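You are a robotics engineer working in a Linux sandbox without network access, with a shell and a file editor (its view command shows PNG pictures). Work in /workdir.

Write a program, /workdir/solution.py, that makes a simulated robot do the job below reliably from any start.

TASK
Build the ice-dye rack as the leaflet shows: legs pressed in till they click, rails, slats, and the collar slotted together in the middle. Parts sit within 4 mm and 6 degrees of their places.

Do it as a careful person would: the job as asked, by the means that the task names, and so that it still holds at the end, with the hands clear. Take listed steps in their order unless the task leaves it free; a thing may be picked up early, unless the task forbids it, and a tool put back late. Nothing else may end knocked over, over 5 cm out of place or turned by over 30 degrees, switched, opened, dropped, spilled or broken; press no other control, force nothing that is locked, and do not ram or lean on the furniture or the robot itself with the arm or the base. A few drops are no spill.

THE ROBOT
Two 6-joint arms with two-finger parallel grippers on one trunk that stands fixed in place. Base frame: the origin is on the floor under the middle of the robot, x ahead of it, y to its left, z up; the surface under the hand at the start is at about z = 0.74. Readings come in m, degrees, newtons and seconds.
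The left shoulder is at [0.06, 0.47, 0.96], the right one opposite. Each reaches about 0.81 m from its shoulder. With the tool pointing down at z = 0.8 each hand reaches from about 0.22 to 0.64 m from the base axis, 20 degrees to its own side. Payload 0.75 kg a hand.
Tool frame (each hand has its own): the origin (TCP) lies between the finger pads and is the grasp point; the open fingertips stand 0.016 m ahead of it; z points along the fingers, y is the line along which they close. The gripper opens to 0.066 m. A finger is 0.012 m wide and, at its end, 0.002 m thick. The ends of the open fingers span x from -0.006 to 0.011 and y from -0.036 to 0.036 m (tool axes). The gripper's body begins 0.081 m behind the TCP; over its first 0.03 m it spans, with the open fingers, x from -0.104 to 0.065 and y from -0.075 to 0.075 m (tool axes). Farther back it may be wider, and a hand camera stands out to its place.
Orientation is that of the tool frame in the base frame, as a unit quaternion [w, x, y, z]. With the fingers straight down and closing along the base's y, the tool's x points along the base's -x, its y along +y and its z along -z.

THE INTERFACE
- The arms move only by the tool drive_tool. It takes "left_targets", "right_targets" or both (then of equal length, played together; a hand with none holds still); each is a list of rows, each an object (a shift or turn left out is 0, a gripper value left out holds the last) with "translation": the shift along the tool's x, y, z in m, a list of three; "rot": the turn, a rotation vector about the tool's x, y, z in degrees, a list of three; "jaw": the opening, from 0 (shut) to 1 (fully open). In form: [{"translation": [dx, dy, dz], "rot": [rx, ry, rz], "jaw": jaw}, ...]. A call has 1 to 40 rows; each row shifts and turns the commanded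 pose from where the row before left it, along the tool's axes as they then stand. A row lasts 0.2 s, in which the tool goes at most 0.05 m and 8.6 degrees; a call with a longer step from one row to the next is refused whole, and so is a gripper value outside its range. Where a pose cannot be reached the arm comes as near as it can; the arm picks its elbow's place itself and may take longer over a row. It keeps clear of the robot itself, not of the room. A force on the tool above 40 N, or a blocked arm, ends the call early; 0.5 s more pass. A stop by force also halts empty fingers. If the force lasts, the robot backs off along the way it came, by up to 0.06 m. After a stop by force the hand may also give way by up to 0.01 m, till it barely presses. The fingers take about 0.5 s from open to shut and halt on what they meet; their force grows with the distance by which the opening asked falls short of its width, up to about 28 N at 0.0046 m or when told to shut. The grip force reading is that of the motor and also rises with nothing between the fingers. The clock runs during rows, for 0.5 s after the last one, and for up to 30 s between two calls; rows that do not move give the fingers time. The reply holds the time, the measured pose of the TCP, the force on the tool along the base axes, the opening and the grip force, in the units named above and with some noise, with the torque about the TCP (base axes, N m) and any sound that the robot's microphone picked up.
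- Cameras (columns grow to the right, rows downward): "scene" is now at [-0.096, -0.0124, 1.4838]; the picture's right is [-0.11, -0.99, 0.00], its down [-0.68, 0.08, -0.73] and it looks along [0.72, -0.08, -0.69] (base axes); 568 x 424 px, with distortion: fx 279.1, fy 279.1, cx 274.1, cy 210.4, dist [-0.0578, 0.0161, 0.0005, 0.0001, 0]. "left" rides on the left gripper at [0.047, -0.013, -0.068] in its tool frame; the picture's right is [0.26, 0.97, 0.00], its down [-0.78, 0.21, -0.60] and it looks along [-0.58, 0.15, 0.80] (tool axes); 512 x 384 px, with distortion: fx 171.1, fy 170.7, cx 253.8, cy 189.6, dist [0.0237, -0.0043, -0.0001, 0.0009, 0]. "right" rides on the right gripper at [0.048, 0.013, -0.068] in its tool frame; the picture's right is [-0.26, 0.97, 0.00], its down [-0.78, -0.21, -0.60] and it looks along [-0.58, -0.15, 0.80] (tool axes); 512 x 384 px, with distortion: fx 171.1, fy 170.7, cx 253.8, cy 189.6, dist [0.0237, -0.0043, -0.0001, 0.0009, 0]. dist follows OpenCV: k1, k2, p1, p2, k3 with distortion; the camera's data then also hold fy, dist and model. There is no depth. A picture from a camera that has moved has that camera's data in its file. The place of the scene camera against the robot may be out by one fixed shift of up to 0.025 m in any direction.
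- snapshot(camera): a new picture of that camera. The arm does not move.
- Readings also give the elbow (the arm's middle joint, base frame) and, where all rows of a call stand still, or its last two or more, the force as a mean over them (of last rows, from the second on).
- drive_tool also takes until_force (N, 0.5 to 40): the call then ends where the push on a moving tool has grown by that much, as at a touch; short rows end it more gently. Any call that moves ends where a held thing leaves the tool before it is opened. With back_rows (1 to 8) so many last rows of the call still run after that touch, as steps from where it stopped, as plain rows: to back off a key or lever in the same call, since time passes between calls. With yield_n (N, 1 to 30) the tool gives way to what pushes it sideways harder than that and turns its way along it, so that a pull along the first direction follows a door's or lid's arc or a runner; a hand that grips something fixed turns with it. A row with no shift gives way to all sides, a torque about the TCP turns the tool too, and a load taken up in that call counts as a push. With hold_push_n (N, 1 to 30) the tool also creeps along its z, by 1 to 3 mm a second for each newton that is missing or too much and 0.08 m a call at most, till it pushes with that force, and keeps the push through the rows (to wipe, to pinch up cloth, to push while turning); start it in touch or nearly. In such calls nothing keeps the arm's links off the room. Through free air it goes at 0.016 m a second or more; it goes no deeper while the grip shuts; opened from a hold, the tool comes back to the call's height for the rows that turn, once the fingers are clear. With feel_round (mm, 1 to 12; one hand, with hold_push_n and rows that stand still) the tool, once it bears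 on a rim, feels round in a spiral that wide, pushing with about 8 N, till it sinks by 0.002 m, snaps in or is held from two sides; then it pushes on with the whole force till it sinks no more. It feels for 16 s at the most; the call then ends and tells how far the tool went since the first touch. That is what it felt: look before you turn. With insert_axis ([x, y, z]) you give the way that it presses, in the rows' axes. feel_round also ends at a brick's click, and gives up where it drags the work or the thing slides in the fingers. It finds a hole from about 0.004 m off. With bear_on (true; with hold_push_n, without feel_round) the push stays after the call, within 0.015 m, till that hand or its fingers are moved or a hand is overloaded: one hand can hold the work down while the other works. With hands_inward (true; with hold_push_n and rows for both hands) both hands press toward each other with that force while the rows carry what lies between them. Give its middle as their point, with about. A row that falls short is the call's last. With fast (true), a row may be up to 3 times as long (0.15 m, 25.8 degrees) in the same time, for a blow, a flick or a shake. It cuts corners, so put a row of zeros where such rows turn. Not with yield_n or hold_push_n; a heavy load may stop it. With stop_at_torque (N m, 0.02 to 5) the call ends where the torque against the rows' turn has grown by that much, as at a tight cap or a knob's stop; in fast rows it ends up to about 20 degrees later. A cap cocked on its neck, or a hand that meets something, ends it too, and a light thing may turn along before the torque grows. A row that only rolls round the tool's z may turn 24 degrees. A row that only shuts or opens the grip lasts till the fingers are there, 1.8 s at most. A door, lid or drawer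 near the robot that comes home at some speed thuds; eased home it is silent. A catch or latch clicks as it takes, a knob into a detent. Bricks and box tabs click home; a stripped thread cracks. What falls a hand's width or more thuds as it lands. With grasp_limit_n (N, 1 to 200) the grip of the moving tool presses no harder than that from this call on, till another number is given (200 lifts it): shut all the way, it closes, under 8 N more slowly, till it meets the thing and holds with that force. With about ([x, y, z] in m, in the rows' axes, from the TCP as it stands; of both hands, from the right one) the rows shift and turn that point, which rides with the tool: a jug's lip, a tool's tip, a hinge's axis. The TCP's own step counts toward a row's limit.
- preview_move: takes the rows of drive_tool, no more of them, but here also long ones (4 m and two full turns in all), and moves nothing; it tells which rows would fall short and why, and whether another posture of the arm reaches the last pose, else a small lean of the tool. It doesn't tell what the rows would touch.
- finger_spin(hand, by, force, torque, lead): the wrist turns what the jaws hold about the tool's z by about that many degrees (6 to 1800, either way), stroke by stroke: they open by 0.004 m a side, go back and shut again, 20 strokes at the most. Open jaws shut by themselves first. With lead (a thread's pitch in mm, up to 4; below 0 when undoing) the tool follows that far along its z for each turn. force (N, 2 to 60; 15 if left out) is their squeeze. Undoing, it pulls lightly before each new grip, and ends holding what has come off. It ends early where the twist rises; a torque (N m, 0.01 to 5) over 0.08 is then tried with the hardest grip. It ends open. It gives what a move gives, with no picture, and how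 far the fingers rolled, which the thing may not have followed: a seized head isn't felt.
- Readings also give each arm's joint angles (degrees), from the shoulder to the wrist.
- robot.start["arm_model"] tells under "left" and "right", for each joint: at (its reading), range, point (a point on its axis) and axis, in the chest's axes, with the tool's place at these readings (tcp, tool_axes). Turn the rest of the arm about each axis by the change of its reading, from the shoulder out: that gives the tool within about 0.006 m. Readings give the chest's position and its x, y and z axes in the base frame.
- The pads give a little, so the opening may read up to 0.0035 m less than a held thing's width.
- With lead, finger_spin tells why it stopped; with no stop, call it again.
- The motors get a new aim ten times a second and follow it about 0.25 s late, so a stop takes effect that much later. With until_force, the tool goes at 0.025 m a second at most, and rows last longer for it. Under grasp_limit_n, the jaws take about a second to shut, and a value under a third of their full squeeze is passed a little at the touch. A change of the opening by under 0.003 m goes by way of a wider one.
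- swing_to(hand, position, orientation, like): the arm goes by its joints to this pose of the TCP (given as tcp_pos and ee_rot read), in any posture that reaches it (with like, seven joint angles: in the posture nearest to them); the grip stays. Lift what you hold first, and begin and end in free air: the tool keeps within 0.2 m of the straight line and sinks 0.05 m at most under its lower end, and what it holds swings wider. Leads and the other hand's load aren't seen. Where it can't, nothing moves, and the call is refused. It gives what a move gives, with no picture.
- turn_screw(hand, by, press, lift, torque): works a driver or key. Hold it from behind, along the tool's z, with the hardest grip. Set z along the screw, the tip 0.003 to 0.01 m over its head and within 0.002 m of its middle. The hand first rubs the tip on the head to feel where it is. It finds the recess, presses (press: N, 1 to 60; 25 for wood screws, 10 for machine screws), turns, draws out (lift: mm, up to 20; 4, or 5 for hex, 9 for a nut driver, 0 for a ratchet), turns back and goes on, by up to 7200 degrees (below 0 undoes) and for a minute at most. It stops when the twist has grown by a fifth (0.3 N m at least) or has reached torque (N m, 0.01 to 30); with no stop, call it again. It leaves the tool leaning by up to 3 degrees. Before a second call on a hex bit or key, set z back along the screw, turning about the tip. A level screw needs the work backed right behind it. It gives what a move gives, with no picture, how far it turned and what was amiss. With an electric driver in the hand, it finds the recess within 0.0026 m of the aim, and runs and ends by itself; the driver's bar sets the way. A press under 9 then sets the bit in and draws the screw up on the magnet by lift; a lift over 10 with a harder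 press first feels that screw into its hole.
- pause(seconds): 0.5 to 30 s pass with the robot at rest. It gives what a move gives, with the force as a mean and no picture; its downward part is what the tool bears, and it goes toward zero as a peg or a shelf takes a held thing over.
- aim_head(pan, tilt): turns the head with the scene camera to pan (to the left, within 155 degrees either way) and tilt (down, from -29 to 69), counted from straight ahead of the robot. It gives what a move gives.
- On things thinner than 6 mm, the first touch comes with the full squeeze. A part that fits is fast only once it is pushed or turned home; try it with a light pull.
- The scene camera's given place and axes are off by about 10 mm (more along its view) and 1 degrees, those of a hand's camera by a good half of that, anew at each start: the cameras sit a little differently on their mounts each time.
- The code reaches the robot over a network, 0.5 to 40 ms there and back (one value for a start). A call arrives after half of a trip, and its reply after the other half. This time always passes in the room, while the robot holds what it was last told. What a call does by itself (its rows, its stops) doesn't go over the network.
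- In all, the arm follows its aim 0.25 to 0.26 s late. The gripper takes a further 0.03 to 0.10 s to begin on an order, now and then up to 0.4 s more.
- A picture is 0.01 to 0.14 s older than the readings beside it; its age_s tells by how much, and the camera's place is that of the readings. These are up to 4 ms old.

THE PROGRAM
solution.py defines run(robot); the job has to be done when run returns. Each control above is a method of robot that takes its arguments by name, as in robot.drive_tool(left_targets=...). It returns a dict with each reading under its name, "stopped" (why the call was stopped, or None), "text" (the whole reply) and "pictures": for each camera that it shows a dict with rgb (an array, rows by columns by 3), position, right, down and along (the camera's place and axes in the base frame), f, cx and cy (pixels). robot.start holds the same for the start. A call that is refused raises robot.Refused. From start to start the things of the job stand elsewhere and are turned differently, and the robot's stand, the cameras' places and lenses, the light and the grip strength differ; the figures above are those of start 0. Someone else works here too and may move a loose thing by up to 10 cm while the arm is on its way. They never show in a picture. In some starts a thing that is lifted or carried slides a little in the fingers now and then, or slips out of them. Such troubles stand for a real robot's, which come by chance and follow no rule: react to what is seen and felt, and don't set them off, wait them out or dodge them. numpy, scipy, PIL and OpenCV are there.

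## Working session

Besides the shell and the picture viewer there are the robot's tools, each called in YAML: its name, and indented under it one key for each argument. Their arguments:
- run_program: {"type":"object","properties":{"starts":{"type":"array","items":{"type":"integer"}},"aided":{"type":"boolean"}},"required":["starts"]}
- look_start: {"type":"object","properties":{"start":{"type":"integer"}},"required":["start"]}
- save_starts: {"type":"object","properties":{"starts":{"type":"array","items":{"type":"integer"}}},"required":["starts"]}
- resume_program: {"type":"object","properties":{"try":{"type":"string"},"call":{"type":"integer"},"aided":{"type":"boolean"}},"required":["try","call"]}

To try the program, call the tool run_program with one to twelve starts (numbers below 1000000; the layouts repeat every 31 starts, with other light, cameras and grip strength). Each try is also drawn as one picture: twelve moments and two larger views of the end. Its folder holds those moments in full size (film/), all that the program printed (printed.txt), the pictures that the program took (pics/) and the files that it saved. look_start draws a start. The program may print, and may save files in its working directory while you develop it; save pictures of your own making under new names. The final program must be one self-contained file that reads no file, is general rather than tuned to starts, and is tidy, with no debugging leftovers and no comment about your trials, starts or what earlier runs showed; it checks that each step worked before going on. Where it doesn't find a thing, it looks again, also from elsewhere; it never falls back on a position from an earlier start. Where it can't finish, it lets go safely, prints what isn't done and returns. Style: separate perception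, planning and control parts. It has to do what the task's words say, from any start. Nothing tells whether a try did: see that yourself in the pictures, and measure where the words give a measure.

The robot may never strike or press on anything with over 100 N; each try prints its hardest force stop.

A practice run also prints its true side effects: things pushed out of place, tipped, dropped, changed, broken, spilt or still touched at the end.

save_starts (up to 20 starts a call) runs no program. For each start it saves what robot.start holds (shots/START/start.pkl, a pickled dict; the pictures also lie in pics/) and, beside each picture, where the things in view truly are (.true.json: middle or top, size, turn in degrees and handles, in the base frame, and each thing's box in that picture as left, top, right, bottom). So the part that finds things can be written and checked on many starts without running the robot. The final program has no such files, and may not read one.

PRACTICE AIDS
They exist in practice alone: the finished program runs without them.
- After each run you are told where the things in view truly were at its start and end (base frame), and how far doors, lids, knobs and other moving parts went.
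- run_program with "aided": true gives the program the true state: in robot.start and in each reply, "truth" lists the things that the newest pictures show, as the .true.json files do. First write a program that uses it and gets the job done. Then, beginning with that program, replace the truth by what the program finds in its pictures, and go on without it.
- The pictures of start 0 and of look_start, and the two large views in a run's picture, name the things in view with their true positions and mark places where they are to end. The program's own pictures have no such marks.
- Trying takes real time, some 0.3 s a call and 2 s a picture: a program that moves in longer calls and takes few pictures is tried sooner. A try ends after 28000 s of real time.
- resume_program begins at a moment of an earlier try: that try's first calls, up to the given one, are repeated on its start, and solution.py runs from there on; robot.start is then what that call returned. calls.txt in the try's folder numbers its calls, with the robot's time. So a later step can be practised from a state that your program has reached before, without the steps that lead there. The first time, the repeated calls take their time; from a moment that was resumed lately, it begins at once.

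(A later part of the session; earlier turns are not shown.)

```bash
cd /workdir; cat src/d_view.py
```

```text
# ======================================================================================
# Perception, part 1: one picture
# ======================================================================================
GAMMA = 2.2


def ramp(value, low, high):
    return np.clip((value - low) / (high - low), 0, 1)


def sample(image, uv):
    """Bilinear look-up of an image at pixel positions of any leading shape."""
    flat = np.asarray(uv, np.float32).reshape(-1, 2)
    rows = -(-max(len(flat), 1) // 1024)
    grid = np.zeros((rows * 1024, 2), np.float32)
    grid[:len(flat)] = flat
    values = cv2.remap(image, grid.reshape(rows, 1024, 2), None, cv2.INTER_LINEAR, borderMode=cv2.BORDER_REPLICATE)
    return values.reshape((-1,) + image.shape[2:])[:len(flat)].reshape(np.shape(uv)[:-1] + image.shape[2:])


class Picture:
    """A camera picture with its lens, and maps of how well each pixel matches the parts' colours."""

    def __init__(self, data):
        self.rgb = np.asarray(data['rgb'], np.float32)
        self.height, self.width = self.rgb.shape[:2]
        self.focal = np.array([data['f'], data.get('fy', data['f'])])
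        self.centre = np.array([data['cx'], data['cy']])
        self.dist = np.array(data.get('dist', np.zeros(5)), float)
        self.given = camera_pose(data)
        self.smooth = cv2.GaussianBlur(self.rgb, (0, 0), 0.6)
        self.light = cv2.GaussianBlur((self.rgb / 255) ** GAMMA, (0, 0), 0.6)
        self.maps, self.slopes = self._colour_maps(), {}

    def _colour_maps(self):
        logs = np.log(self.smooth + 10)
        coarse = logs[::4, ::4].reshape(-1, 3)
        tint = coarse - coarse[:, 1:2]
        plain = (coarse[:, 1] > math.log(70)) & (coarse.max(1) < math.log(255)) & (np.abs(tint).max(1) < 0.6)
        plain &= (tint[:, 0] > -0.1) & (tint[:, 2] < 0.1)
        if plain.sum() > 200:
            warmth = tint[:, 0] - tint[:, 2]
            logs = logs - np.median(tint[plain & (warmth <= np.percentile(warmth[plain], 45))], 0).astype(np.float32)
        r, g, b = np.moveaxis(logs, 2, 0)
        self.level = np.ascontiguousarray((r + g + b) / 3)
        tinted = np.maximum(np.maximum(r, g), b) - np.minimum(np.minimum(r, g), b)
        self.neutral = ramp(tinted, 0.42, 0.2)
        return {'green': ramp(g - np.maximum(r, b), 0.08, 0.3) * ramp(b - r, 0.42, 0.25),
                'blue': ramp(b - np.maximum(r, g), 0.1, 0.4),
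                'orange': ramp(r - g, 0.2, 0.45) * ramp(r - b, 0.4, 0.7),
                'grey': ramp(tinted, 0.24, 0.1)}

    def project(self, points):
        """Pixels of points given in the camera's frame."""
        xy = points[..., :2] / np.maximum(points[..., 2:], 1e-3)
        x, y = xy[..., 0], xy[..., 1]
        r2 = np.minimum(x * x + y * y, 4.0)
        k1, k2, p1, p2, k3 = self.dist
        radial = 1 + r2 * (k1 + r2 * (k2 + r2 * k3))
        bent = np.stack([x * radial + 2 * p1 * x * y + p2 * (r2 + 2 * x * x),
                         y * radial + 2 * p2 * x * y + p1 * (r2 + 2 * y * y)], -1)
        return bent * self.focal + self.centre

    def rays(self, uv):
        """Directions in the camera's frame, with z = 1, through pixels."""
        points = np.concatenate([(uv - self.centre) / self.focal, np.ones(np.shape(uv)[:-1] + (1,))], -1)
        for _ in range(5):
            points[..., :2] += (uv - self.project(points)) / self.focal
        return points

    def inside(self, uv, margin=4):
        return ((uv[..., 0] > margin) & (uv[..., 0] < self.width - 1 - margin)
                & (uv[..., 1] > margin) & (uv[..., 1] < self.height - 1 - margin))

    def paint(self, mask, points):
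        """Fills the outline of a convex solid whose corners are given in the camera's frame."""
        ahead = points[:, 2] > 0.005
        if ahead.any():
            front, back = points[ahead][:, None], points[~ahead][None]
            cuts = front + (back - front) * (front[..., 2:] - 0.005) / (front[..., 2:] - back[..., 2:])
            uv = self.project(np.vstack([points[ahead], cuts.reshape(-1, 3)]))
            cv2.fillConvexPoly(mask, cv2.convexHull(np.round(uv.clip(-8000, 8000) * 4).astype(np.int32)), 1, cv2.LINE_8, 2)

    def slope(self, colour, blur):
        """A saturated gradient field that points into things of that colour (or toward the brighter side)."""
        key = (colour if colour in self.maps else 'level', blur)
        if key not in self.slopes:
            soft = cv2.GaussianBlur(self.maps.get(colour, self.level), (0, 0), blur)
            field = np.dstack([cv2.Sobel(soft, cv2.CV_32F, *order, scale=1 / 8) for order in ((1, 0), (0, 1))])
            knee = (0.12 if colour in self.maps else 0.07) / math.hypot(blur, 0.9)
            self.slopes[key] = field / (np.linalg.norm(field, axis=2, keepdims=True) + np.float32(knee))
        return self.slopes[key]


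class Edges:
    """The edge samples of one shape as a picture should show them."""

    def __init__(self, picture, shape, T, blockers=(), cover=None, spacing=1.5):
        """T is the shape's pose in the camera's frame; blockers are (shape, pose) pairs; cover masks the fingers."""
        self.picture, self.shape = picture, shape
        eye = inv(T)[:3, 3]
        table = shape.outline(eye)
        points = apply(T, table[:, :3])
        uv = picture.project(points)
        step = picture.project(points + table[:, 3:6] @ T[:3, :3].T) - uv
        length = np.linalg.norm(step, axis=1)
        normal = unit(step)[:, ::-1] * (1, -1)

        def across(vectors):
            return ((picture.project(points + 0.1 * vectors @ T[:3, :3].T) - uv) * normal).sum(1) * 10

        normal *= np.where(across(table[:, 6:9] * MM) > 0, -1, 1)[:, None]
        rim, near, far = table[:, 9] > 0, np.abs(across(table[:, 11:14])), np.abs(across(table[:, 14:17]))
        keep = (points[:, 2] > 0.02) & (rim | (np.minimum(near, far) > 2.5))
        ticks = np.floor(np.cumsum(np.where(keep, np.minimum(length, spacing), 0)) / spacing + 0.5)
        keep &= np.diff(ticks, prepend=0) > 0
        keep[keep] = ~shape.hides(eye, table[keep, :3])
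        self.possible = int((keep & rim).sum())
        keep &= picture.inside(uv)
        if cover is not None:
            keep[keep] = ~cover[uv[keep, 1].astype(int), uv[keep, 0].astype(int)]
        for other, placed in blockers:
            if keep.any():
                back = inv(placed)
                keep[keep] = ~other.hides(back[:3, 3], apply(back, points[keep]))
        self.local, self.uv, self.normal, self.rim = table[keep, :3], uv[keep], normal[keep], rim[keep]
        self.weight = table[keep, 10] * np.maximum(length[keep], spacing) / 1.5
        self.count = len(self.uv)

    def subset(self, rows):
        part = copy.copy(self)
        for name in ('local', 'uv', 'normal', 'rim', 'weight'):
            setattr(part, name, getattr(self, name)[rows])
        part.count = len(part.uv)
        return part

    def search(self, reach):
        """For each sample, the offset along its normal to the best edge within reach pixels, and its quality."""
        picture, colour = self.picture, self.shape.colour
        steps = np.arange(-2 * reach - 5, 2 * reach + 6) * 0.5
        line = self.uv[:, None] + self.normal[:, None] * steps[:, None]
        side = self.normal[:, None, ::-1] * (0.8, -0.8)
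        profile = (sample(picture.smooth, line - side) + sample(picture.smooth, line + side)) / 2
        change = profile[:, 2:] - profile[:, :-2]
        strength = np.linalg.norm(change, axis=2)[:, 3:-3]
        left, here, right = strength[:, :-2], strength[:, 1:-1], strength[:, 2:]
        noise = 2.0 + 0.02 * profile[:, 5:-5].mean(2)
        quality = here ** 2 / (here ** 2 + noise ** 2 * 2) * (here >= left) * (here > right)
        rim = self.rim[:, None]
        if colour in picture.maps:
            member = sample(picture.maps[colour], line)
            a, b = np.maximum(member[:, 1:-9], member[:, :-10]), member[:, 10:]
            quality *= np.where(rim, a * (1 - 0.7 * b), 0.6 * a * b)
        elif colour == 'dark':
            contrast = np.log((profile[:, :-10].mean(2) + 10) / (profile[:, 10:].mean(2) + 10))
            quality *= np.where(rim, ramp(contrast, -0.05, -0.4), 0.3 * ramp(np.abs(contrast), 0.5, 0.3))
        else:
            quality *= (change.sum(2)[:, 4:-4] < 0) * sample(picture.neutral, line)[:, 3:-7]
        offsets = steps[5:-5]
        best = (quality * np.exp(-0.5 * (offsets / (0.8 * reach)) ** 2)).argmax(1)
        rows = np.arange(self.count)
        return self.pinpoint(offsets[best]), quality[rows, best]

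    def pinpoint(self, offsets):
        """Refines edge offsets in linear light, where blur doesn't favour the brighter side."""
        steps = np.arange(-5, 6) * 0.5
        line = self.uv[:, None] + self.normal[:, None] * (offsets[:, None] + steps)[..., None]
        side = self.normal[:, None, ::-1] * (0.8, -0.8)
        profile = sample(self.picture.light, line - side) + sample(self.picture.light, line + side)
        change = profile[:, 2:] - profile[:, :-2]
        rise = (change * unit(change[:, 3:6].sum(1))[:, None]).sum(2)
        peak = rise[:, 2:-2].argmax(1) + 2
        rows = np.arange(self.count)
        l, c, r = rise[rows, peak - 2], rise[rows, peak], rise[rows, peak + 2]
        return offsets + steps[peak + 1] + (0.5 * (l - r) / np.minimum(l - 2 * c + r, -1e-6)).clip(-0.5, 0.5)

    def gradient(self, points):
        """How each sample's offset along its normal changes with its position in the camera's frame."""
        pull = self.normal * self.picture.focal / points[:, 2:]
        return np.c_[pull, -(pull * points[:, :2]).sum(1) / points[:, 2]]

    def agreement(self, uv, blur):
        """Per sample, how well the picture shows its edge at the pixels uv (any number of trials)."""
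        along = -(sample(self.picture.slope(self.shape.colour, blur), uv) * self.normal.astype(np.float32)).sum(-1)
        return np.where(self.rim, -along if self.shape.colour == 'dark' else along, 0) * self.picture.inside(uv, 1)


def square_root(covariance):
    values, vectors = np.linalg.eigh(covariance)
    return vectors * np.sqrt(values.clip(0, None))


def image_motion(picture, camera, points, pivot):
    """Pixel motion (N, 2, 6) of points (camera frame) per nudge about pivot, given in the camera's parent frame."""
    depth = points[:, 2]
    rows = np.zeros((len(points), 2, 3))
    rows[:, 0, 0], rows[:, 1, 1] = picture.focal[0] / depth, picture.focal[1] / depth
    rows[:, :, 2] = -picture.focal * points[:, :2] / depth[:, None] ** 2
    rows = rows @ camera[:3, :3].T
    return np.concatenate([rows, cross((apply(camera, points) - pivot)[:, None], rows)], 2)


def best_overlay(edge_sets, motions, root, rng, trials=1500):
    """The likeliest displacement (a draw from root @ normal) that lays the silhouettes onto the picture's edges."""
    total = sum(e.rim.sum() for e in edge_sets)
    picks = [np.flatnonzero(e.rim)[::max(1, round(min(total / 260, e.rim.sum() / 25)))] for e in edge_sets]
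    modes = [m[p] @ root for m, p in zip(motions, picks)]
    stacked = np.concatenate(modes).reshape(-1, root.shape[1])
    if len(stacked) < 16:
        return np.zeros(len(root))
    _, size, basis = np.linalg.svd(stacked / math.sqrt(len(stacked) / 2), full_matrices=False)
    if size[0] < 0.8:
        return np.zeros(len(root))
    modes = [(m @ basis.T).astype(np.float32) for m in modes]
    parts = [e.subset(p) for e, p in zip(edge_sets, picks)]
    worth = sum(e.weight.clip(0, 1).sum() for e in parts)
    draws = rng.normal(size=(int(trials * min(1, size[0] * size[1] / 30 + 0.15)), len(size))) * 1.3
    draws[:, 3:] *= 0.3
    draws[0] = 0
    for blur, spread in ((3.0, 2.0), (2.0, 1.2), (1.2, 0.6), (1.0, 0.3), (0.8, 0)):
        score = -0.004 * (draws ** 2).sum(1)
        for e, m in zip(parts, modes):
            uv = e.uv.astype(np.float32) + (draws.astype(np.float32) @ m.reshape(-1, len(size)).T).reshape(len(draws), -1, 2)
            score += e.agreement(uv, blur) @ e.weight.clip(0, 1) / worth
        best = draws[np.argsort(-score)[:int(4 + 10 * spread)]]
        noise = rng.normal(size=(300 // len(best), len(best), len(size))) * np.minimum(spread / (size + 1e-9), 0.6)
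        noise[0] = 0
        draws = (best + noise).reshape(-1, len(size))
    return root @ basis.T @ best[0]
```

```bash
cd /workdir && wc -l src/*.py && ls runs 2>/dev/null | tail -5; ls
```

```text
   129 src/a_geom.py
   297 src/b_shapes.py
   127 src/c_kin.py
   231 src/d_view.py
   206 src/e_belief.py
   431 src/f_sight.py
   516 src/g_plan.py
   133 src/h_control.py
   315 src/i_skills.py
   273 src/j_job.py
    50 src/xlib.py
    31 src/xlib2.py
   117 src/z_debug.py
  2856 total
020_start39
021_start31
021_start33
021_start42
021_start50
mk.sh
pics
runs
shots
solution.py
src
start0
tmp
```

```bash
cd /workdir && cat src/a_geom.py src/b_shapes.py src/c_kin.py
```

```text
"""Builds the ice-dye rack: legs into the pan, rails, slats, and the slotted collar.

Sections: geometry and part models, arm kinematics, perception, planning, control, the job.
Lengths are in metres, angles in radians, poses are 4x4 matrices.
"""
import collections
import contextlib
import copy
import functools
import itertools
import math
import re

import cv2
import numpy as np
from scipy.spatial import ConvexHull
from scipy.spatial.transform import Rotation

cv2.setNumThreads(1)

# ======================================================================================
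# Geometry
# ======================================================================================
MM = 0.001
DEG = math.pi / 180
EX, EY, EZ = np.eye(3)


def unit(v):
    v = np.asarray(v, float)
    return v / (np.linalg.norm(v, axis=-1, keepdims=True) + 1e-12)


def norm(v):
    return float(np.linalg.norm(v))


def cross(a, b):
    a, b = np.asarray(a), np.asarray(b)
    return np.stack([a[..., 1] * b[..., 2] - a[..., 2] * b[..., 1],
                     a[..., 2] * b[..., 0] - a[..., 0] * b[..., 2],
                     a[..., 0] * b[..., 1] - a[..., 1] * b[..., 0]], -1)


def skew(v):
    return np.array([[0, -v[2], v[1]], [v[2], 0, -v[0]], [-v[1], v[0], 0.0]])


def rot(vector):
    """Rotation matrix of a rotation vector."""
    return cv2.Rodrigues(np.array(vector, float))[0]


def rotvec(R):
    return Rotation.from_matrix(R).as_rotvec()


def turn_between(a, b):
    """The smallest rotation that takes direction a to direction b."""
    axis = cross(a, b)
    return rot(unit(axis) * math.atan2(norm(axis), float(np.dot(a, b))))


def angle_between(a, b):
    return math.atan2(norm(cross(a, b)), float(np.dot(a, b)))


def wrap(angle):
    return (angle + math.pi) % (2 * math.pi) - math.pi


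def pose(p=(0, 0, 0), R=None):
    T = np.eye(4)
    T[:3, 3] = p
    if R is not None:
        T[:3, :3] = R
    return T


def flat_pose(x, y, z, yaw):
    return pose((x, y, z), rot(EZ * yaw))


def inv(T):
    return pose(-T[:3, :3].T @ T[:3, 3], T[:3, :3].T)


def apply(T, points):
    return np.asarray(points) @ T[:3, :3].T + T[:3, 3]


def shifted(T, d):
    return pose(T[:3, 3] + d, T[:3, :3])


def nudged(T, d):
    """T shifted by d[:3] and turned about its own origin by d[3:], both in the parent's axes."""
    return pose(T[:3, 3] + d[:3], rot(d[3:]) @ T[:3, :3])


def difference(A, B):
    """The nudge that takes pose B to pose A."""
    return np.r_[A[:3, 3] - B[:3, 3], rotvec(A[:3, :3] @ B[:3, :3].T)]


def blend(A, B, share):
    return nudged(A, difference(B, A) * share)


def lever(offset):
    """Turns a nudge about one point into the same motion about a point that lies offset from it."""
    M = np.eye(6)
    M[:3, 3:] = -skew(offset)
    return M


def both(R):
    """Rotates the shift and the turn of a nudge."""
    return np.kron(np.eye(2), R)


def spread(shift, turn, R=None):
    """A nudge's covariance from standard deviations in mm and degrees along the axes R."""
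    C = np.diag(np.r_[np.ones(3) * shift * MM, np.ones(3) * turn * DEG] ** 2)
    return C if R is None else both(R) @ C @ both(R).T


def yaw_of(T):
    return math.atan2(T[1, 0], T[0, 0])


# ======================================================================================
# Part models: sharp edges to find in pictures, convex solids for hiding and for collisions
# ======================================================================================
class Shape:
    """A part in its own frame: origin in the middle of its box, x along it, z up as built."""
    SPACING, GLANCING = 1.5 * MM, 0.25

    def __init__(self, colour, size, grain=4.0):
        self.colour, self.grain = colour, grain * MM
        self.half = np.array(size) * MM / 2
        self.samples, self.tubes, self.hulls = [], [], []

    def line(self, a, b, n1, n2, w1, w2, convex=True, weight=1.0):
        """An edge between faces with normals n1, n2, which extend from it by the vectors w1, w2."""
        a, b = np.array(a) * MM, np.array(b) * MM
        count = max(1, round(norm(b - a) / self.SPACING))
        for share in (np.arange(count) + 0.5) / count:
            self.samples.append(np.r_[a + (b - a) * share, (b - a) / count, n1, n2,
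                                      np.array(w1) * MM, np.array(w2) * MM, convex, weight])

    def circle(self, centre, radius, face1, face2, convex=True, weight=1.0):
        """A round edge about z; each face is (radial and axial normal, radial and axial extent)."""
        count = max(16, round(2 * math.pi * radius * MM / self.SPACING * 1.5))
        for angle in np.arange(count) * 2 * math.pi / count:
            out = np.array([math.cos(angle), math.sin(angle), 0])
            n1, w1, n2, w2 = [out * r + EZ * z for r, z in np.reshape(face1 + face2, (4, 2))]
            self.samples.append(np.r_[(np.array(centre) + out * radius) * MM,
                                      cross(EZ, out) * 2 * math.pi * radius * MM / count,
                                      unit(n1), unit(n2), w1 * MM, w2 * MM, convex, weight])

    def prism(self, profile, width):
        """The edges of a counter-clockwise (x, z) profile drawn out along y."""
        points = np.array([(x, 0, z) for x, z in profile], float)
        sides = np.roll(points, -1, 0) - points
        normals = unit(cross(EY, sides))
        for i, (a, side, n) in enumerate(zip(points, sides, normals)):
            for y in (EY, -EY):
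                self.line(a + y * width / 2, a + side + y * width / 2, y, n, -n * 9, -y * width)
            self.line(a - EY * width / 2, a + EY * width / 2, normals[i - 1], n, -sides[i - 1], side,
                      convex=side @ normals[i - 1] < 0)

    def solid(self, vertices):
        self.hulls.append(np.array(list(vertices), float) * MM)

    def slab(self, profile, width):
        self.solid((x, y, z) for x, z in profile for y in (-width / 2, width / 2))

    def box(self, low, high):
        self.solid(itertools.product(*zip(low, high)))

    def tube(self, x, y, z0, r0, z1, r1):
        self.tubes.append(np.array([x, y, z0, r0, z1, r1]) * MM)
        self.solid((x + r * math.cos(a), y + r * math.sin(a), z)
                   for z, r in ((z0, r0), (z1, r1)) for a in np.arange(10) * math.pi / 5)

    def finish(self):
        table = np.array(self.samples).reshape(-1, 20)
        self.point, self.along, self.n1, self.n2, self.w1, self.w2 = np.split(table[:, :18], 6, axis=1)
        self.convex, self.weight = table[:, 18] > 0, table[:, 19]
        planes, wire = [], []
        for vertices in self.hulls:
            hull = ConvexHull(vertices)
            planes.append(np.unique(hull.equations.round(5), axis=0))
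            for i, j in itertools.combinations(hull.vertices, 2):
                a, b = vertices[i], vertices[j]
                on_both = (np.abs(planes[-1] @ np.c_[[a, b], [1, 1]].T) < 2e-5).all(1)
                if on_both.sum() >= 2:
                    wire.append(np.linspace(a, b, 2 + int(norm(b - a) / self.grain)))
        most = max(len(p) for p in planes)
        self.planes = np.array([np.vstack([p] + [p[:1]] * (most - len(p))) for p in planes])
        wire = np.vstack(wire)
        self.wire = wire[np.unique(np.round(wire / (0.4 * self.grain)), axis=0, return_index=True)[1]]
        self.low, self.high = wire.min(0), wire.max(0)
        self.corners = np.array(list(itertools.product(*zip(self.low, self.high))))
        self.radius = float(np.linalg.norm(wire, axis=1).max())
        return self

    def clearance(self, points):
        """Roughly the distance of points (own frame) from the part; negative inside."""
        return (self.planes[..., :3] @ points.T + self.planes[..., 3:]).max(1).min(0)

    def hides(self, eye, points, grow=-0.4 * MM):
        """Which points (own frame) the part covers when seen from eye."""
        start = (self.planes[..., :3] @ eye + self.planes[..., 3] - grow)[..., None]
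        rate = self.planes[..., :3] @ (points - eye).T
        t = -start / np.where(np.abs(rate) < 1e-9, 1e-9, rate)
        enter = np.maximum(np.where(rate < 0, t, 0).max(1), 0)
        return (enter < np.where(rate >= 0, t, 1).min(1).clip(None, 1)).any(0)

    def outline(self, eye):
        """Edge samples that face the eye: point, step along, step inward, is-silhouette, weight, face extents.

        The pale parts show by their shading alone: there inward means toward the brighter, upturned face.
        The glossy coloured ones lose their colour on faces seen at a glancing angle, so those count as turned away.
        """
        sight, glancing = unit(eye - self.point), self.GLANCING * (self.colour in ('green', 'blue', 'orange'))
        front1, front2 = (sight * self.n1).sum(1) > glancing, (sight * self.n2).sum(1) > glancing
        keep = np.where(self.convex, front1 | front2, front1 & front2)
        near = np.where(front1[:, None], self.w1, self.w2)
        far = np.where(front1[:, None], self.w2, self.w1)
        inward = np.where((front1 != front2)[:, None], -(self.n1 + self.n2), near)
        rim, shaded = front1 != front2, self.colour in ('white', 'plain')
        if shaded:
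            inward, rim = inward * np.where(np.where(front1, self.n1[:, 2], self.n2[:, 2]) > 0.5, 1, -1)[:, None], keep
        rows = [np.c_[self.point, self.along, unit(inward), rim, self.weight, near, far][keep]]
        for x, y, z0, r0, z1, r1 in self.tubes:
            offset = eye[:2] - (x, y)
            slope = (r1 - r0) / (z1 - z0)
            cosine = (r0 + slope * (eye[2] - z0)) / max(norm(offset), 1e-6)
            if abs(cosine) > 0.9:
                continue
            count = max(2, round((z1 - z0) / self.SPACING))
            share = ((np.arange(count) + 0.5) / count)[:, None]
            for side in (-1, 1):
                angle = math.atan2(offset[1], offset[0]) + side * math.acos(cosine)
                out = np.array([math.cos(angle), math.sin(angle), 0])
                a, b = np.array([x, y, z0]) + out * r0, np.array([x, y, z1]) + out * r1
                rest = np.r_[(b - a) / count, out if shaded else -out, 1, 1, -out * 2 * r0, -out * 2 * r0]
                rows.append(np.c_[a + (b - a) * share, np.tile(rest, (count, 1))])
        return np.vstack(rows)


def distance(a, A, b, B, beyond=0.02):
    """Roughly the gap between shapes a and b at poses A and B, up to beyond; negative if they overlap."""
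    gap = beyond
    if norm(A[:3, 3] - B[:3, 3]) < a.radius + b.radius + beyond:
        for one, other, T in ((a, b, inv(B) @ A), (b, a, inv(A) @ B)):
            points = apply(T, one.wire)
            points = points[((points > other.low - beyond) & (points < other.high + beyond)).all(1)]
            if len(points):
                gap = min(gap, float(other.clearance(points).min()))
    return gap


def coincide(shape, A, B):
    """Whether two parts of one shape would have to pass through each other."""
    core = np.linspace(-0.8, 0.8, 17)[:, None] * shape.half * (shape.half == shape.half.max())
    return shape.clearance(apply(inv(A) @ B, core)).min() < 0.3 * shape.half.min()


def tooth(x0, x1, z0, z1, chamfer=2.1):
    """A chamfered tooth's profile from its right foot to its left foot."""
    return [(x1, z0), (x1, z1 - chamfer), (x1 - chamfer, z1), (x0 + chamfer, z1), (x0, z1 - chamfer), (x0, z0)]


def make_rail():
    shape = Shape('green', (236, 18, 22))
    floor, pitch, notch = 3.0, 36.0, 6.4
    spans = [(2 * pitch + notch, 2 * pitch + notch + 13.8)] + [(k * pitch + notch, (k + 1) * pitch - notch) for k in (1, 0)]
    spans += [(-b, -a) for a, b in reversed(spans)]
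    teeth = [tooth(a, b, floor, 11) for a, b in spans]
    shape.prism([(-118, -11), (118, -11), (118, floor)] + sum(teeth, []) + [(-118, floor)], 18)
    shape.box((-118, -9, -11), (118, 9, floor))
    for profile in teeth:
        shape.slab([(x, z - 2 * (z == floor)) for x, z in profile], 18)
    for x in (-105, 105):
        shape.circle((x, 0, floor), 4.7, (0, 1, 4, 0), (-1, 0, 0, -14))
        shape.circle((x, 0, -11), 4.7, (0, -1, 4, 0), (-1, 0, 0, 14))
    return shape.finish()


def make_wall(colour, length, slot_at, up):
    """A collar wall whose two slots open upward (up = 1) or downward (up = -1)."""
    shape = Shape(colour, (length, 10, 40))
    end, floor, slot = length / 2, -0.3, 5.65
    spans = [(slot_at + slot, end), (slot - slot_at, slot_at - slot), (-end, -slot_at - slot)]
    teeth = [tooth(a, b, floor, 20) for a, b in spans]
    shape.prism([(x * up, z * up) for x, z in [(-end, -20), (end, -20)] + sum(teeth, [])[1:-1]], 10)
    shape.slab([(x, z * up) for x in (-end, end) for z in (-20, floor)], 10)
    for profile in teeth:
        shape.slab([(x, (z - 2 * (z == floor)) * up) for x, z in profile], 10)
    return shape.finish()


def make_slat():
    shape = Shape('white', (180, 12, 12))
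    for out, reach, run, span in rectangle_sides(89.8, 5.8):
        middle = out * reach + EZ * 6
        shape.line(middle - run * span, middle + run * span, EZ, out, -out * 12, -EZ * 12)
    shape.box((-90, -6, -6), (90, 6, 6))
    return shape.finish()


def make_leg():
    shape = Shape('dark', (18, 18, 65))
    low, shoulder, top = -32.5, 20.2, 32.5
    radius, foot, bevel, peg, tip, taper = 9.0, 7.0, 2.1, 3.9, 3.0, 1.8
    shape.tube(0, 0, low, foot, low + bevel, radius)
    shape.tube(0, 0, low + bevel, radius, shoulder, radius)
    shape.tube(0, 0, shoulder, peg, top - taper, peg)
    shape.tube(0, 0, top - taper, peg, top, tip)
    foot_cone, tip_cone = (bevel, foot - radius), (taper, peg - tip)
    shape.circle((0, 0, low), foot, (0, -1, -foot, 0), foot_cone + (radius - foot, bevel))
    shape.circle((0, 0, low + bevel), radius, (1, 0, 0, 40), foot_cone + (foot - radius, -bevel))
    shape.circle((0, 0, shoulder), radius, (0, 1, peg - radius, 0), (1, 0, 0, -40))
    shape.circle((0, 0, top - taper), peg, (1, 0, 0, -10), tip_cone + (tip - peg, taper))
    shape.circle((0, 0, top), tip, (0, 1, -2 * tip, 0), tip_cone + (peg - tip, -taper))
    return shape.finish()


def make_pan():
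    shape = Shape('plain', (270, 200, 24), grain=5.0)
    top, floor, rim, wall, corner, outer, inner = 10.4, -9.0, 12.0, 2.4, 16.0, 13.4, 9.3
    for x, y in itertools.product((-105, 105), (-68, 68)):
        shape.tube(x, y, floor, outer, top, outer)
        shape.circle((x, y, top), outer, (0, 1, inner - outer, 0), (1, 0, 0, floor - top))
        shape.circle((x, y, top), inner, (0, 1, outer - inner, 0), (-1, 0, 0, floor - top))
    for out, reach, run, span in rectangle_sides(134.7, 99.8):
        a, b = out * reach - run * (span - corner), out * reach + run * (span - corner)
        drop = EZ * (-12 - rim)
        shape.line(a + EZ * rim, b + EZ * rim, EZ, out, -out * wall, drop, weight=0.3)
        shape.line(a + EZ * rim - out * wall, b + EZ * rim - out * wall, EZ, -out, out * wall, drop, weight=0.3)
        shape.box(a - run * corner * 0.7 - EZ * 12, b + run * corner * 0.7 - out * wall + EZ * rim)
    shape.box((-131, -96, -12), (131, 96, floor))
    return shape.finish()


def rectangle_sides(hx, hy):
    return (EX, hx, EY, hy), (-EX, hx, EY, hy), (EY, hy, EX, hx), (-EY, hy, EX, hx)


def make_board():
    """The work board; z = 0 is its top."""
    shape = Shape('grey', (340, 820, 18), grain=8.0)
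    for out, reach, run, span in rectangle_sides(170, 410):
        a, b = out * reach - run * span, out * reach + run * span
        shape.line(a, b, EZ, out, -out * 50, -EZ * 9, weight=0.2)
        shape.line(a - EZ * 9, b - EZ * 9, -EZ, out, -out * 50, EZ * 9, weight=0.2)
    shape.box((-170, -410, -9), (170, 410, 0))
    return shape.finish()


def make_fittings():
    """The leg rings and the slat rests, in the board's frame."""
    shape = Shape('grey', (340, 820, 12), grain=8.0)
    for x, y in itertools.product((30, 105), (-185, -245)):
        shape.box((x - 12, y - 12, 0), (x + 12, y + 12, 6))
    for x in (2, 117):
        shape.box((x - 3, 165, 0), (x + 3, 385, 6))
    return shape.finish()


def make_leaflet():
    """The leaflet and its stand, in the board's frame."""
    shape = Shape('white', (140, 426, 280), grain=12.0)
    shape.slab([(192, -9), (330, -9), (330, 270), (317, 270)], 426)
    return shape.finish()


FINGER = np.array([[(-0.4, 0, 16), (9.8, 0, 16), (9.5, 2.1, 16), (0, 2.1, 16)],
                   [(-17.2, 4.6, -30), (18.1, 4.9, -30), (18.6, 22.1, -30), (-17, 22.1, -30)]])


@functools.lru_cache(maxsize=None)
def make_fingers(gap):
    """The two fingers in the tool's frame at an opening in mm, as the hand's own camera sees them."""
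    shape = Shape('dark', (40, 60, 100))
    for side in (1, -1):
        def placed(points):
            return (np.array(points, float) + EY * gap / 2) * (1, side, 1)

        tip, root = placed(FINGER)
        normals = [unit(cross(root[i] - tip[i], root[(i + 1) % 4] - tip[i])) for i in range(4)]
        normals = [n * np.sign(n @ (root[i] - root.mean(0))) for i, n in enumerate(normals)]
        for i in range(4):
            shape.line(tip[i], root[i], normals[i - 1], normals[i], EZ * 0, EZ * 0, weight=1.0 * (i < 3))
            shape.line(tip[i], tip[(i + 1) % 4], EZ, normals[i], EZ * 0, EZ * 0)
        shape.solid(np.vstack([tip, root]))
        shape.solid(np.vstack([root, placed([(x, y, z) for x, z in ((-23, -51), (-23, -75), (13, -62)) for y in (6, 40)])]))
        shape.solid(placed([(23 + 8 * math.cos(a), y, 8 * math.sin(a) - 51.5)
                            for a in np.arange(10) * math.pi / 5 for y in (7.8, 23.6)]))
    return shape.finish()


@functools.lru_cache(maxsize=None)
def make_gripper(gap):
    """The whole hand in the tool's frame at an opening in mm, for keeping it clear of things."""
    shape = Shape('dark', (170, 150, 250), grain=6.0)
    for side in (1, -1):
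        knuckle = [(x, y, z) for x in (-25, 27) for y in (5, 31) for z in (-40, -82)]
        shape.solid((np.vstack([FINGER.reshape(-1, 3), (-6, 0, 16), (-6, 2, 16)]) + EY * gap / 2) * (1, side, 1))
        shape.solid((np.vstack([FINGER[1], knuckle]) + EY * gap / 2) * (1, side, 1))
    shape.box((-36, -75, -135), (36, 75, -81))
    shape.slab([(-30, -81), (-65, -81), (-106, -105), (-106, -150), (-30, -150)], 84)
    shape.box((30, -28, -110), (66, 28, -62))
    shape.box((-38, -42, -240), (38, 42, -135))
    return shape.finish()


SHAPES = {'board': make_board(), 'pan': make_pan(), 'leg': make_leg(), 'rail': make_rail(), 'slat': make_slat(),
          'long wall': make_wall('blue', 180, 66, 1), 'short wall': make_wall('orange', 136, 46, -1)}
FITTINGS, LEAFLET = make_fittings(), make_leaflet()
COUNTS = {'board': 1, 'pan': 1, 'rail': 2, 'long wall': 2, 'short wall': 2, 'slat': 5, 'leg': 4}
SPARES = {'leg': 2, 'slat': 2, 'long wall': 1, 'short wall': 1}
TABLE, BOARD_TOP, PAN_FLOOR = 0.740, 0.749, -0.009


# ======================================================================================
# Arm kinematics
# ======================================================================================
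HANDS = ('left', 'right')
OTHER = {'left': 'right', 'right': 'left'}
TOOL_DOWN = np.diag([-1.0, 1.0, -1.0])


class Arm:
    """One arm: waist, shoulder, elbow, forearm roll, wrist pitch, wrist roll.

    The true tool pose differs from the one read by an error vector: joint offsets, sag of the three
    pitch joints per N m, link lengths, a nudge of the base, a local remainder, and the camera's mount.
    """
    UPPER_LEAN = 11.23 * DEG
    PITCHES = [1, 2, 4]
    HAND_BALLS = np.array([(2, 32, -17, 47), (2, -32, -17, 47), (0, 48, -85, 54), (0, -48, -85, 54),
                           (-63, 0, -109, 63), (35, 0, -78, 48), (0, 0, -178, 60)]) * MM
    OFFSETS, SAG, LINKS, BASE, SLACK, MOUNT = (slice(a, b) for a, b in ((0, 6), (6, 9), (9, 12), (12, 18), (18, 24), (24, 30)))
    DOUBT = np.r_[np.full(6, 2.0 * DEG), np.array([0.1, 0.3, 0.4]) * DEG, np.full(3, 1.5 * MM),
                  np.full(3, 4.5 * MM), np.full(3, 0.3 * DEG), np.full(3, 0.45 * MM), np.full(3, 0.12 * DEG),
                  np.array([4.5, 4.5, 6.0]) * MM, np.full(3, 0.4 * DEG)]

    def __init__(self, start, hand):
        model = start['arm_model'][hand]
        points = np.array(model['point'])
        self.shoulder = np.array(start['chest position']) + points[1] @ np.array(start['chest axes'])
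        self.links = np.linalg.norm(np.diff([points[1], points[3], points[5], model['tcp']], axis=0), axis=1)
        self.limits = np.array(model['range'])[[0, 1, 3, 4, 5, 6]] * DEG
        self.mount = inv(read_pose(start, hand)) @ camera_pose(start['pictures'][hand])

    def chain(self, q, longer=0.0):
        """The tool pose, and each joint's axis and a point on it."""
        upper, fore, hand = self.links + longer
        R1 = rot(EZ * q[0])
        side = R1[:, 1]
        elbow = self.shoulder + upper * (rot(side * (q[1] + self.UPPER_LEAN)) @ EZ)
        R3 = rot(side * (q[1] + q[2])) @ R1
        wrist = elbow + fore * R3[:, 2]
        R4 = R3 @ rot(EZ * q[3])
        R5 = R4 @ rot(EY * q[4])
        tool = pose(wrist + hand * R5[:, 2], R5 @ rot(EZ * q[5]))
        axes = np.array([EZ, side, side, R3[:, 2], R4[:, 1], R5[:, 2]])
        return tool, axes, np.array([self.shoulder, self.shoulder, elbow, wrist, wrist, wrist])

    def forward(self, q):
        return self.chain(q)[0]

    def body_gap(self, q):
        """The gap between the hand and the robot's platform or the arm's own foot, for a stack of joint readings."""
        def outside(across, up):
            return np.hypot(across.clip(0), up.clip(0)) + np.maximum(across, up).clip(None, 0)

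        flat = q.reshape(-1, 6)
        upper = Rotation.from_euler('ZY', flat[:, :2] + (0, self.UPPER_LEAN)).as_matrix()
        fore = Rotation.from_euler('ZY', np.c_[flat[:, 0], flat[:, 1] + flat[:, 2]]).as_matrix()
        tool = fore @ Rotation.from_euler('ZYZ', flat[:, 3:]).as_matrix()
        wrist = self.links[0] * upper[..., 2] + self.links[1] * fore[..., 2]
        x, y, z = (wrist[..., None] + tool @ (self.HAND_BALLS[:, :3] + EZ * self.links[2]).T).transpose(1, 0, 2)
        gaps = np.minimum(outside(x - 0.096, z + 0.142), outside(np.hypot(x, y) - 0.09, z + 0.082)) - self.HAND_BALLS[:, 3]
        return gaps.min(1).reshape(q.shape[:-1])

    def inverse(self, T, longer=0.0, straightest=1.0):
        """Joint angles with the elbow up and the wrist bent one way, for a pose or a stack of poses."""
        upper, fore, hand = self.links + longer
        w = T[..., :3, 3] - hand * T[..., :3, 2] - self.shoulder
        waist = np.arctan2(w[..., 1], w[..., 0])
        bend = np.arccos((((w * w).sum(-1) - upper ** 2 - fore ** 2) / (2 * upper * fore)).clip(-1, straightest))
        lean = (np.arctan2(np.hypot(w[..., 0], w[..., 1]), w[..., 2])
                - np.arctan2(fore * np.sin(bend), upper + fore * np.cos(bend)))
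        c, s, cp, sp = np.cos(waist), np.sin(waist), np.cos(lean + bend), np.sin(lean + bend)
        rows = np.stack([np.stack(row, -1) for row in ((c * cp, s * cp, -sp), (-s, c, 0 * c), (c * sp, s * sp, cp))], -2)
        M = rows @ T[..., :3, :3]
        return np.stack([waist, lean - self.UPPER_LEAN, bend + self.UPPER_LEAN, np.arctan2(M[..., 1, 2], M[..., 0, 2]),
                         np.arccos(M[..., 2, 2].clip(-1, 1)), np.arctan2(M[..., 2, 1], -M[..., 2, 0])], -1)

    def raised(self, q, angle):
        """The arm swung up at the shoulder; once the upper arm stands upright, at the elbow."""
        share = np.clip(q[1] + self.UPPER_LEAN - 4 * DEG, 0, angle)
        return q - np.array([0, share, angle - share, 0, 0, 0])

    def load(self, q):
        """Roughly the torques that the arm's weight puts on the three pitch joints."""
        tool, axes, points = self.chain(q)
        masses = ((0.8, (points[1] + points[2]) / 2, 1), (0.7, (points[2] + points[3]) / 2, 2),
                  (0.9, points[3] + 0.09 * tool[:3, 2], 4))
        return np.array([sum(-9.8 * mass * cross(axes[j], centre - points[j])[2] for mass, centre, last in masses if last >= j)
                         for j in self.PITCHES])

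    def true_pose(self, q, error):
        """Where the tool is when the joints read q, and how that depends on the error vector."""
        load = self.load(q)
        angles = q + error[self.OFFSETS]
        angles[self.PITCHES] += error[self.SAG] * load
        tool, axes, points = self.chain(angles, error[self.LINKS])
        J = np.zeros((6, len(error)))
        J[:, self.OFFSETS] = np.vstack([cross(axes, tool[:3, 3] - points).T, axes.T])
        J[:, self.SAG] = J[:, self.PITCHES] * load
        J[:3, self.LINKS] = np.array([unit(points[2] - points[1]), axes[3], axes[5]]).T
        J[:, self.BASE] = lever(tool[:3, 3] - self.shoulder)
        J[:, self.SLACK] = np.eye(6)
        return nudged(self._base(error) @ tool, error[self.SLACK]), J

    def reading_for(self, T, error):
        """The joint readings at which the tool is truly at T."""
        q = self.rough_reading(nudged(T, -error[self.SLACK]), error)
        q[self.PITCHES] -= error[self.SAG] * self.load(q)
        return q

    def rough_reading(self, T, error):
        """As reading_for, for a stack of poses, leaving out the smallest terms. The elbow stays a little bent."""
        straightest = math.cos(10 * DEG + error[self.OFFSETS][2])
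        return self.inverse(inv(self._base(error)) @ T, error[self.LINKS], straightest) - error[self.OFFSETS]

    def _base(self, error):
        return nudged(pose(self.shoulder), error[self.BASE]) @ pose(-self.shoulder)


def read_pose(reading, hand):
    w, x, y, z = reading[hand + '_ee_rot']
    return pose(reading[hand + '_tcp_pos'], Rotation.from_quat([x, y, z, w]).as_matrix())


def camera_pose(data):
    return pose(data['position'], Rotation.from_matrix(np.array([data['right'], data['down'], data['along']]).T).as_matrix())
```

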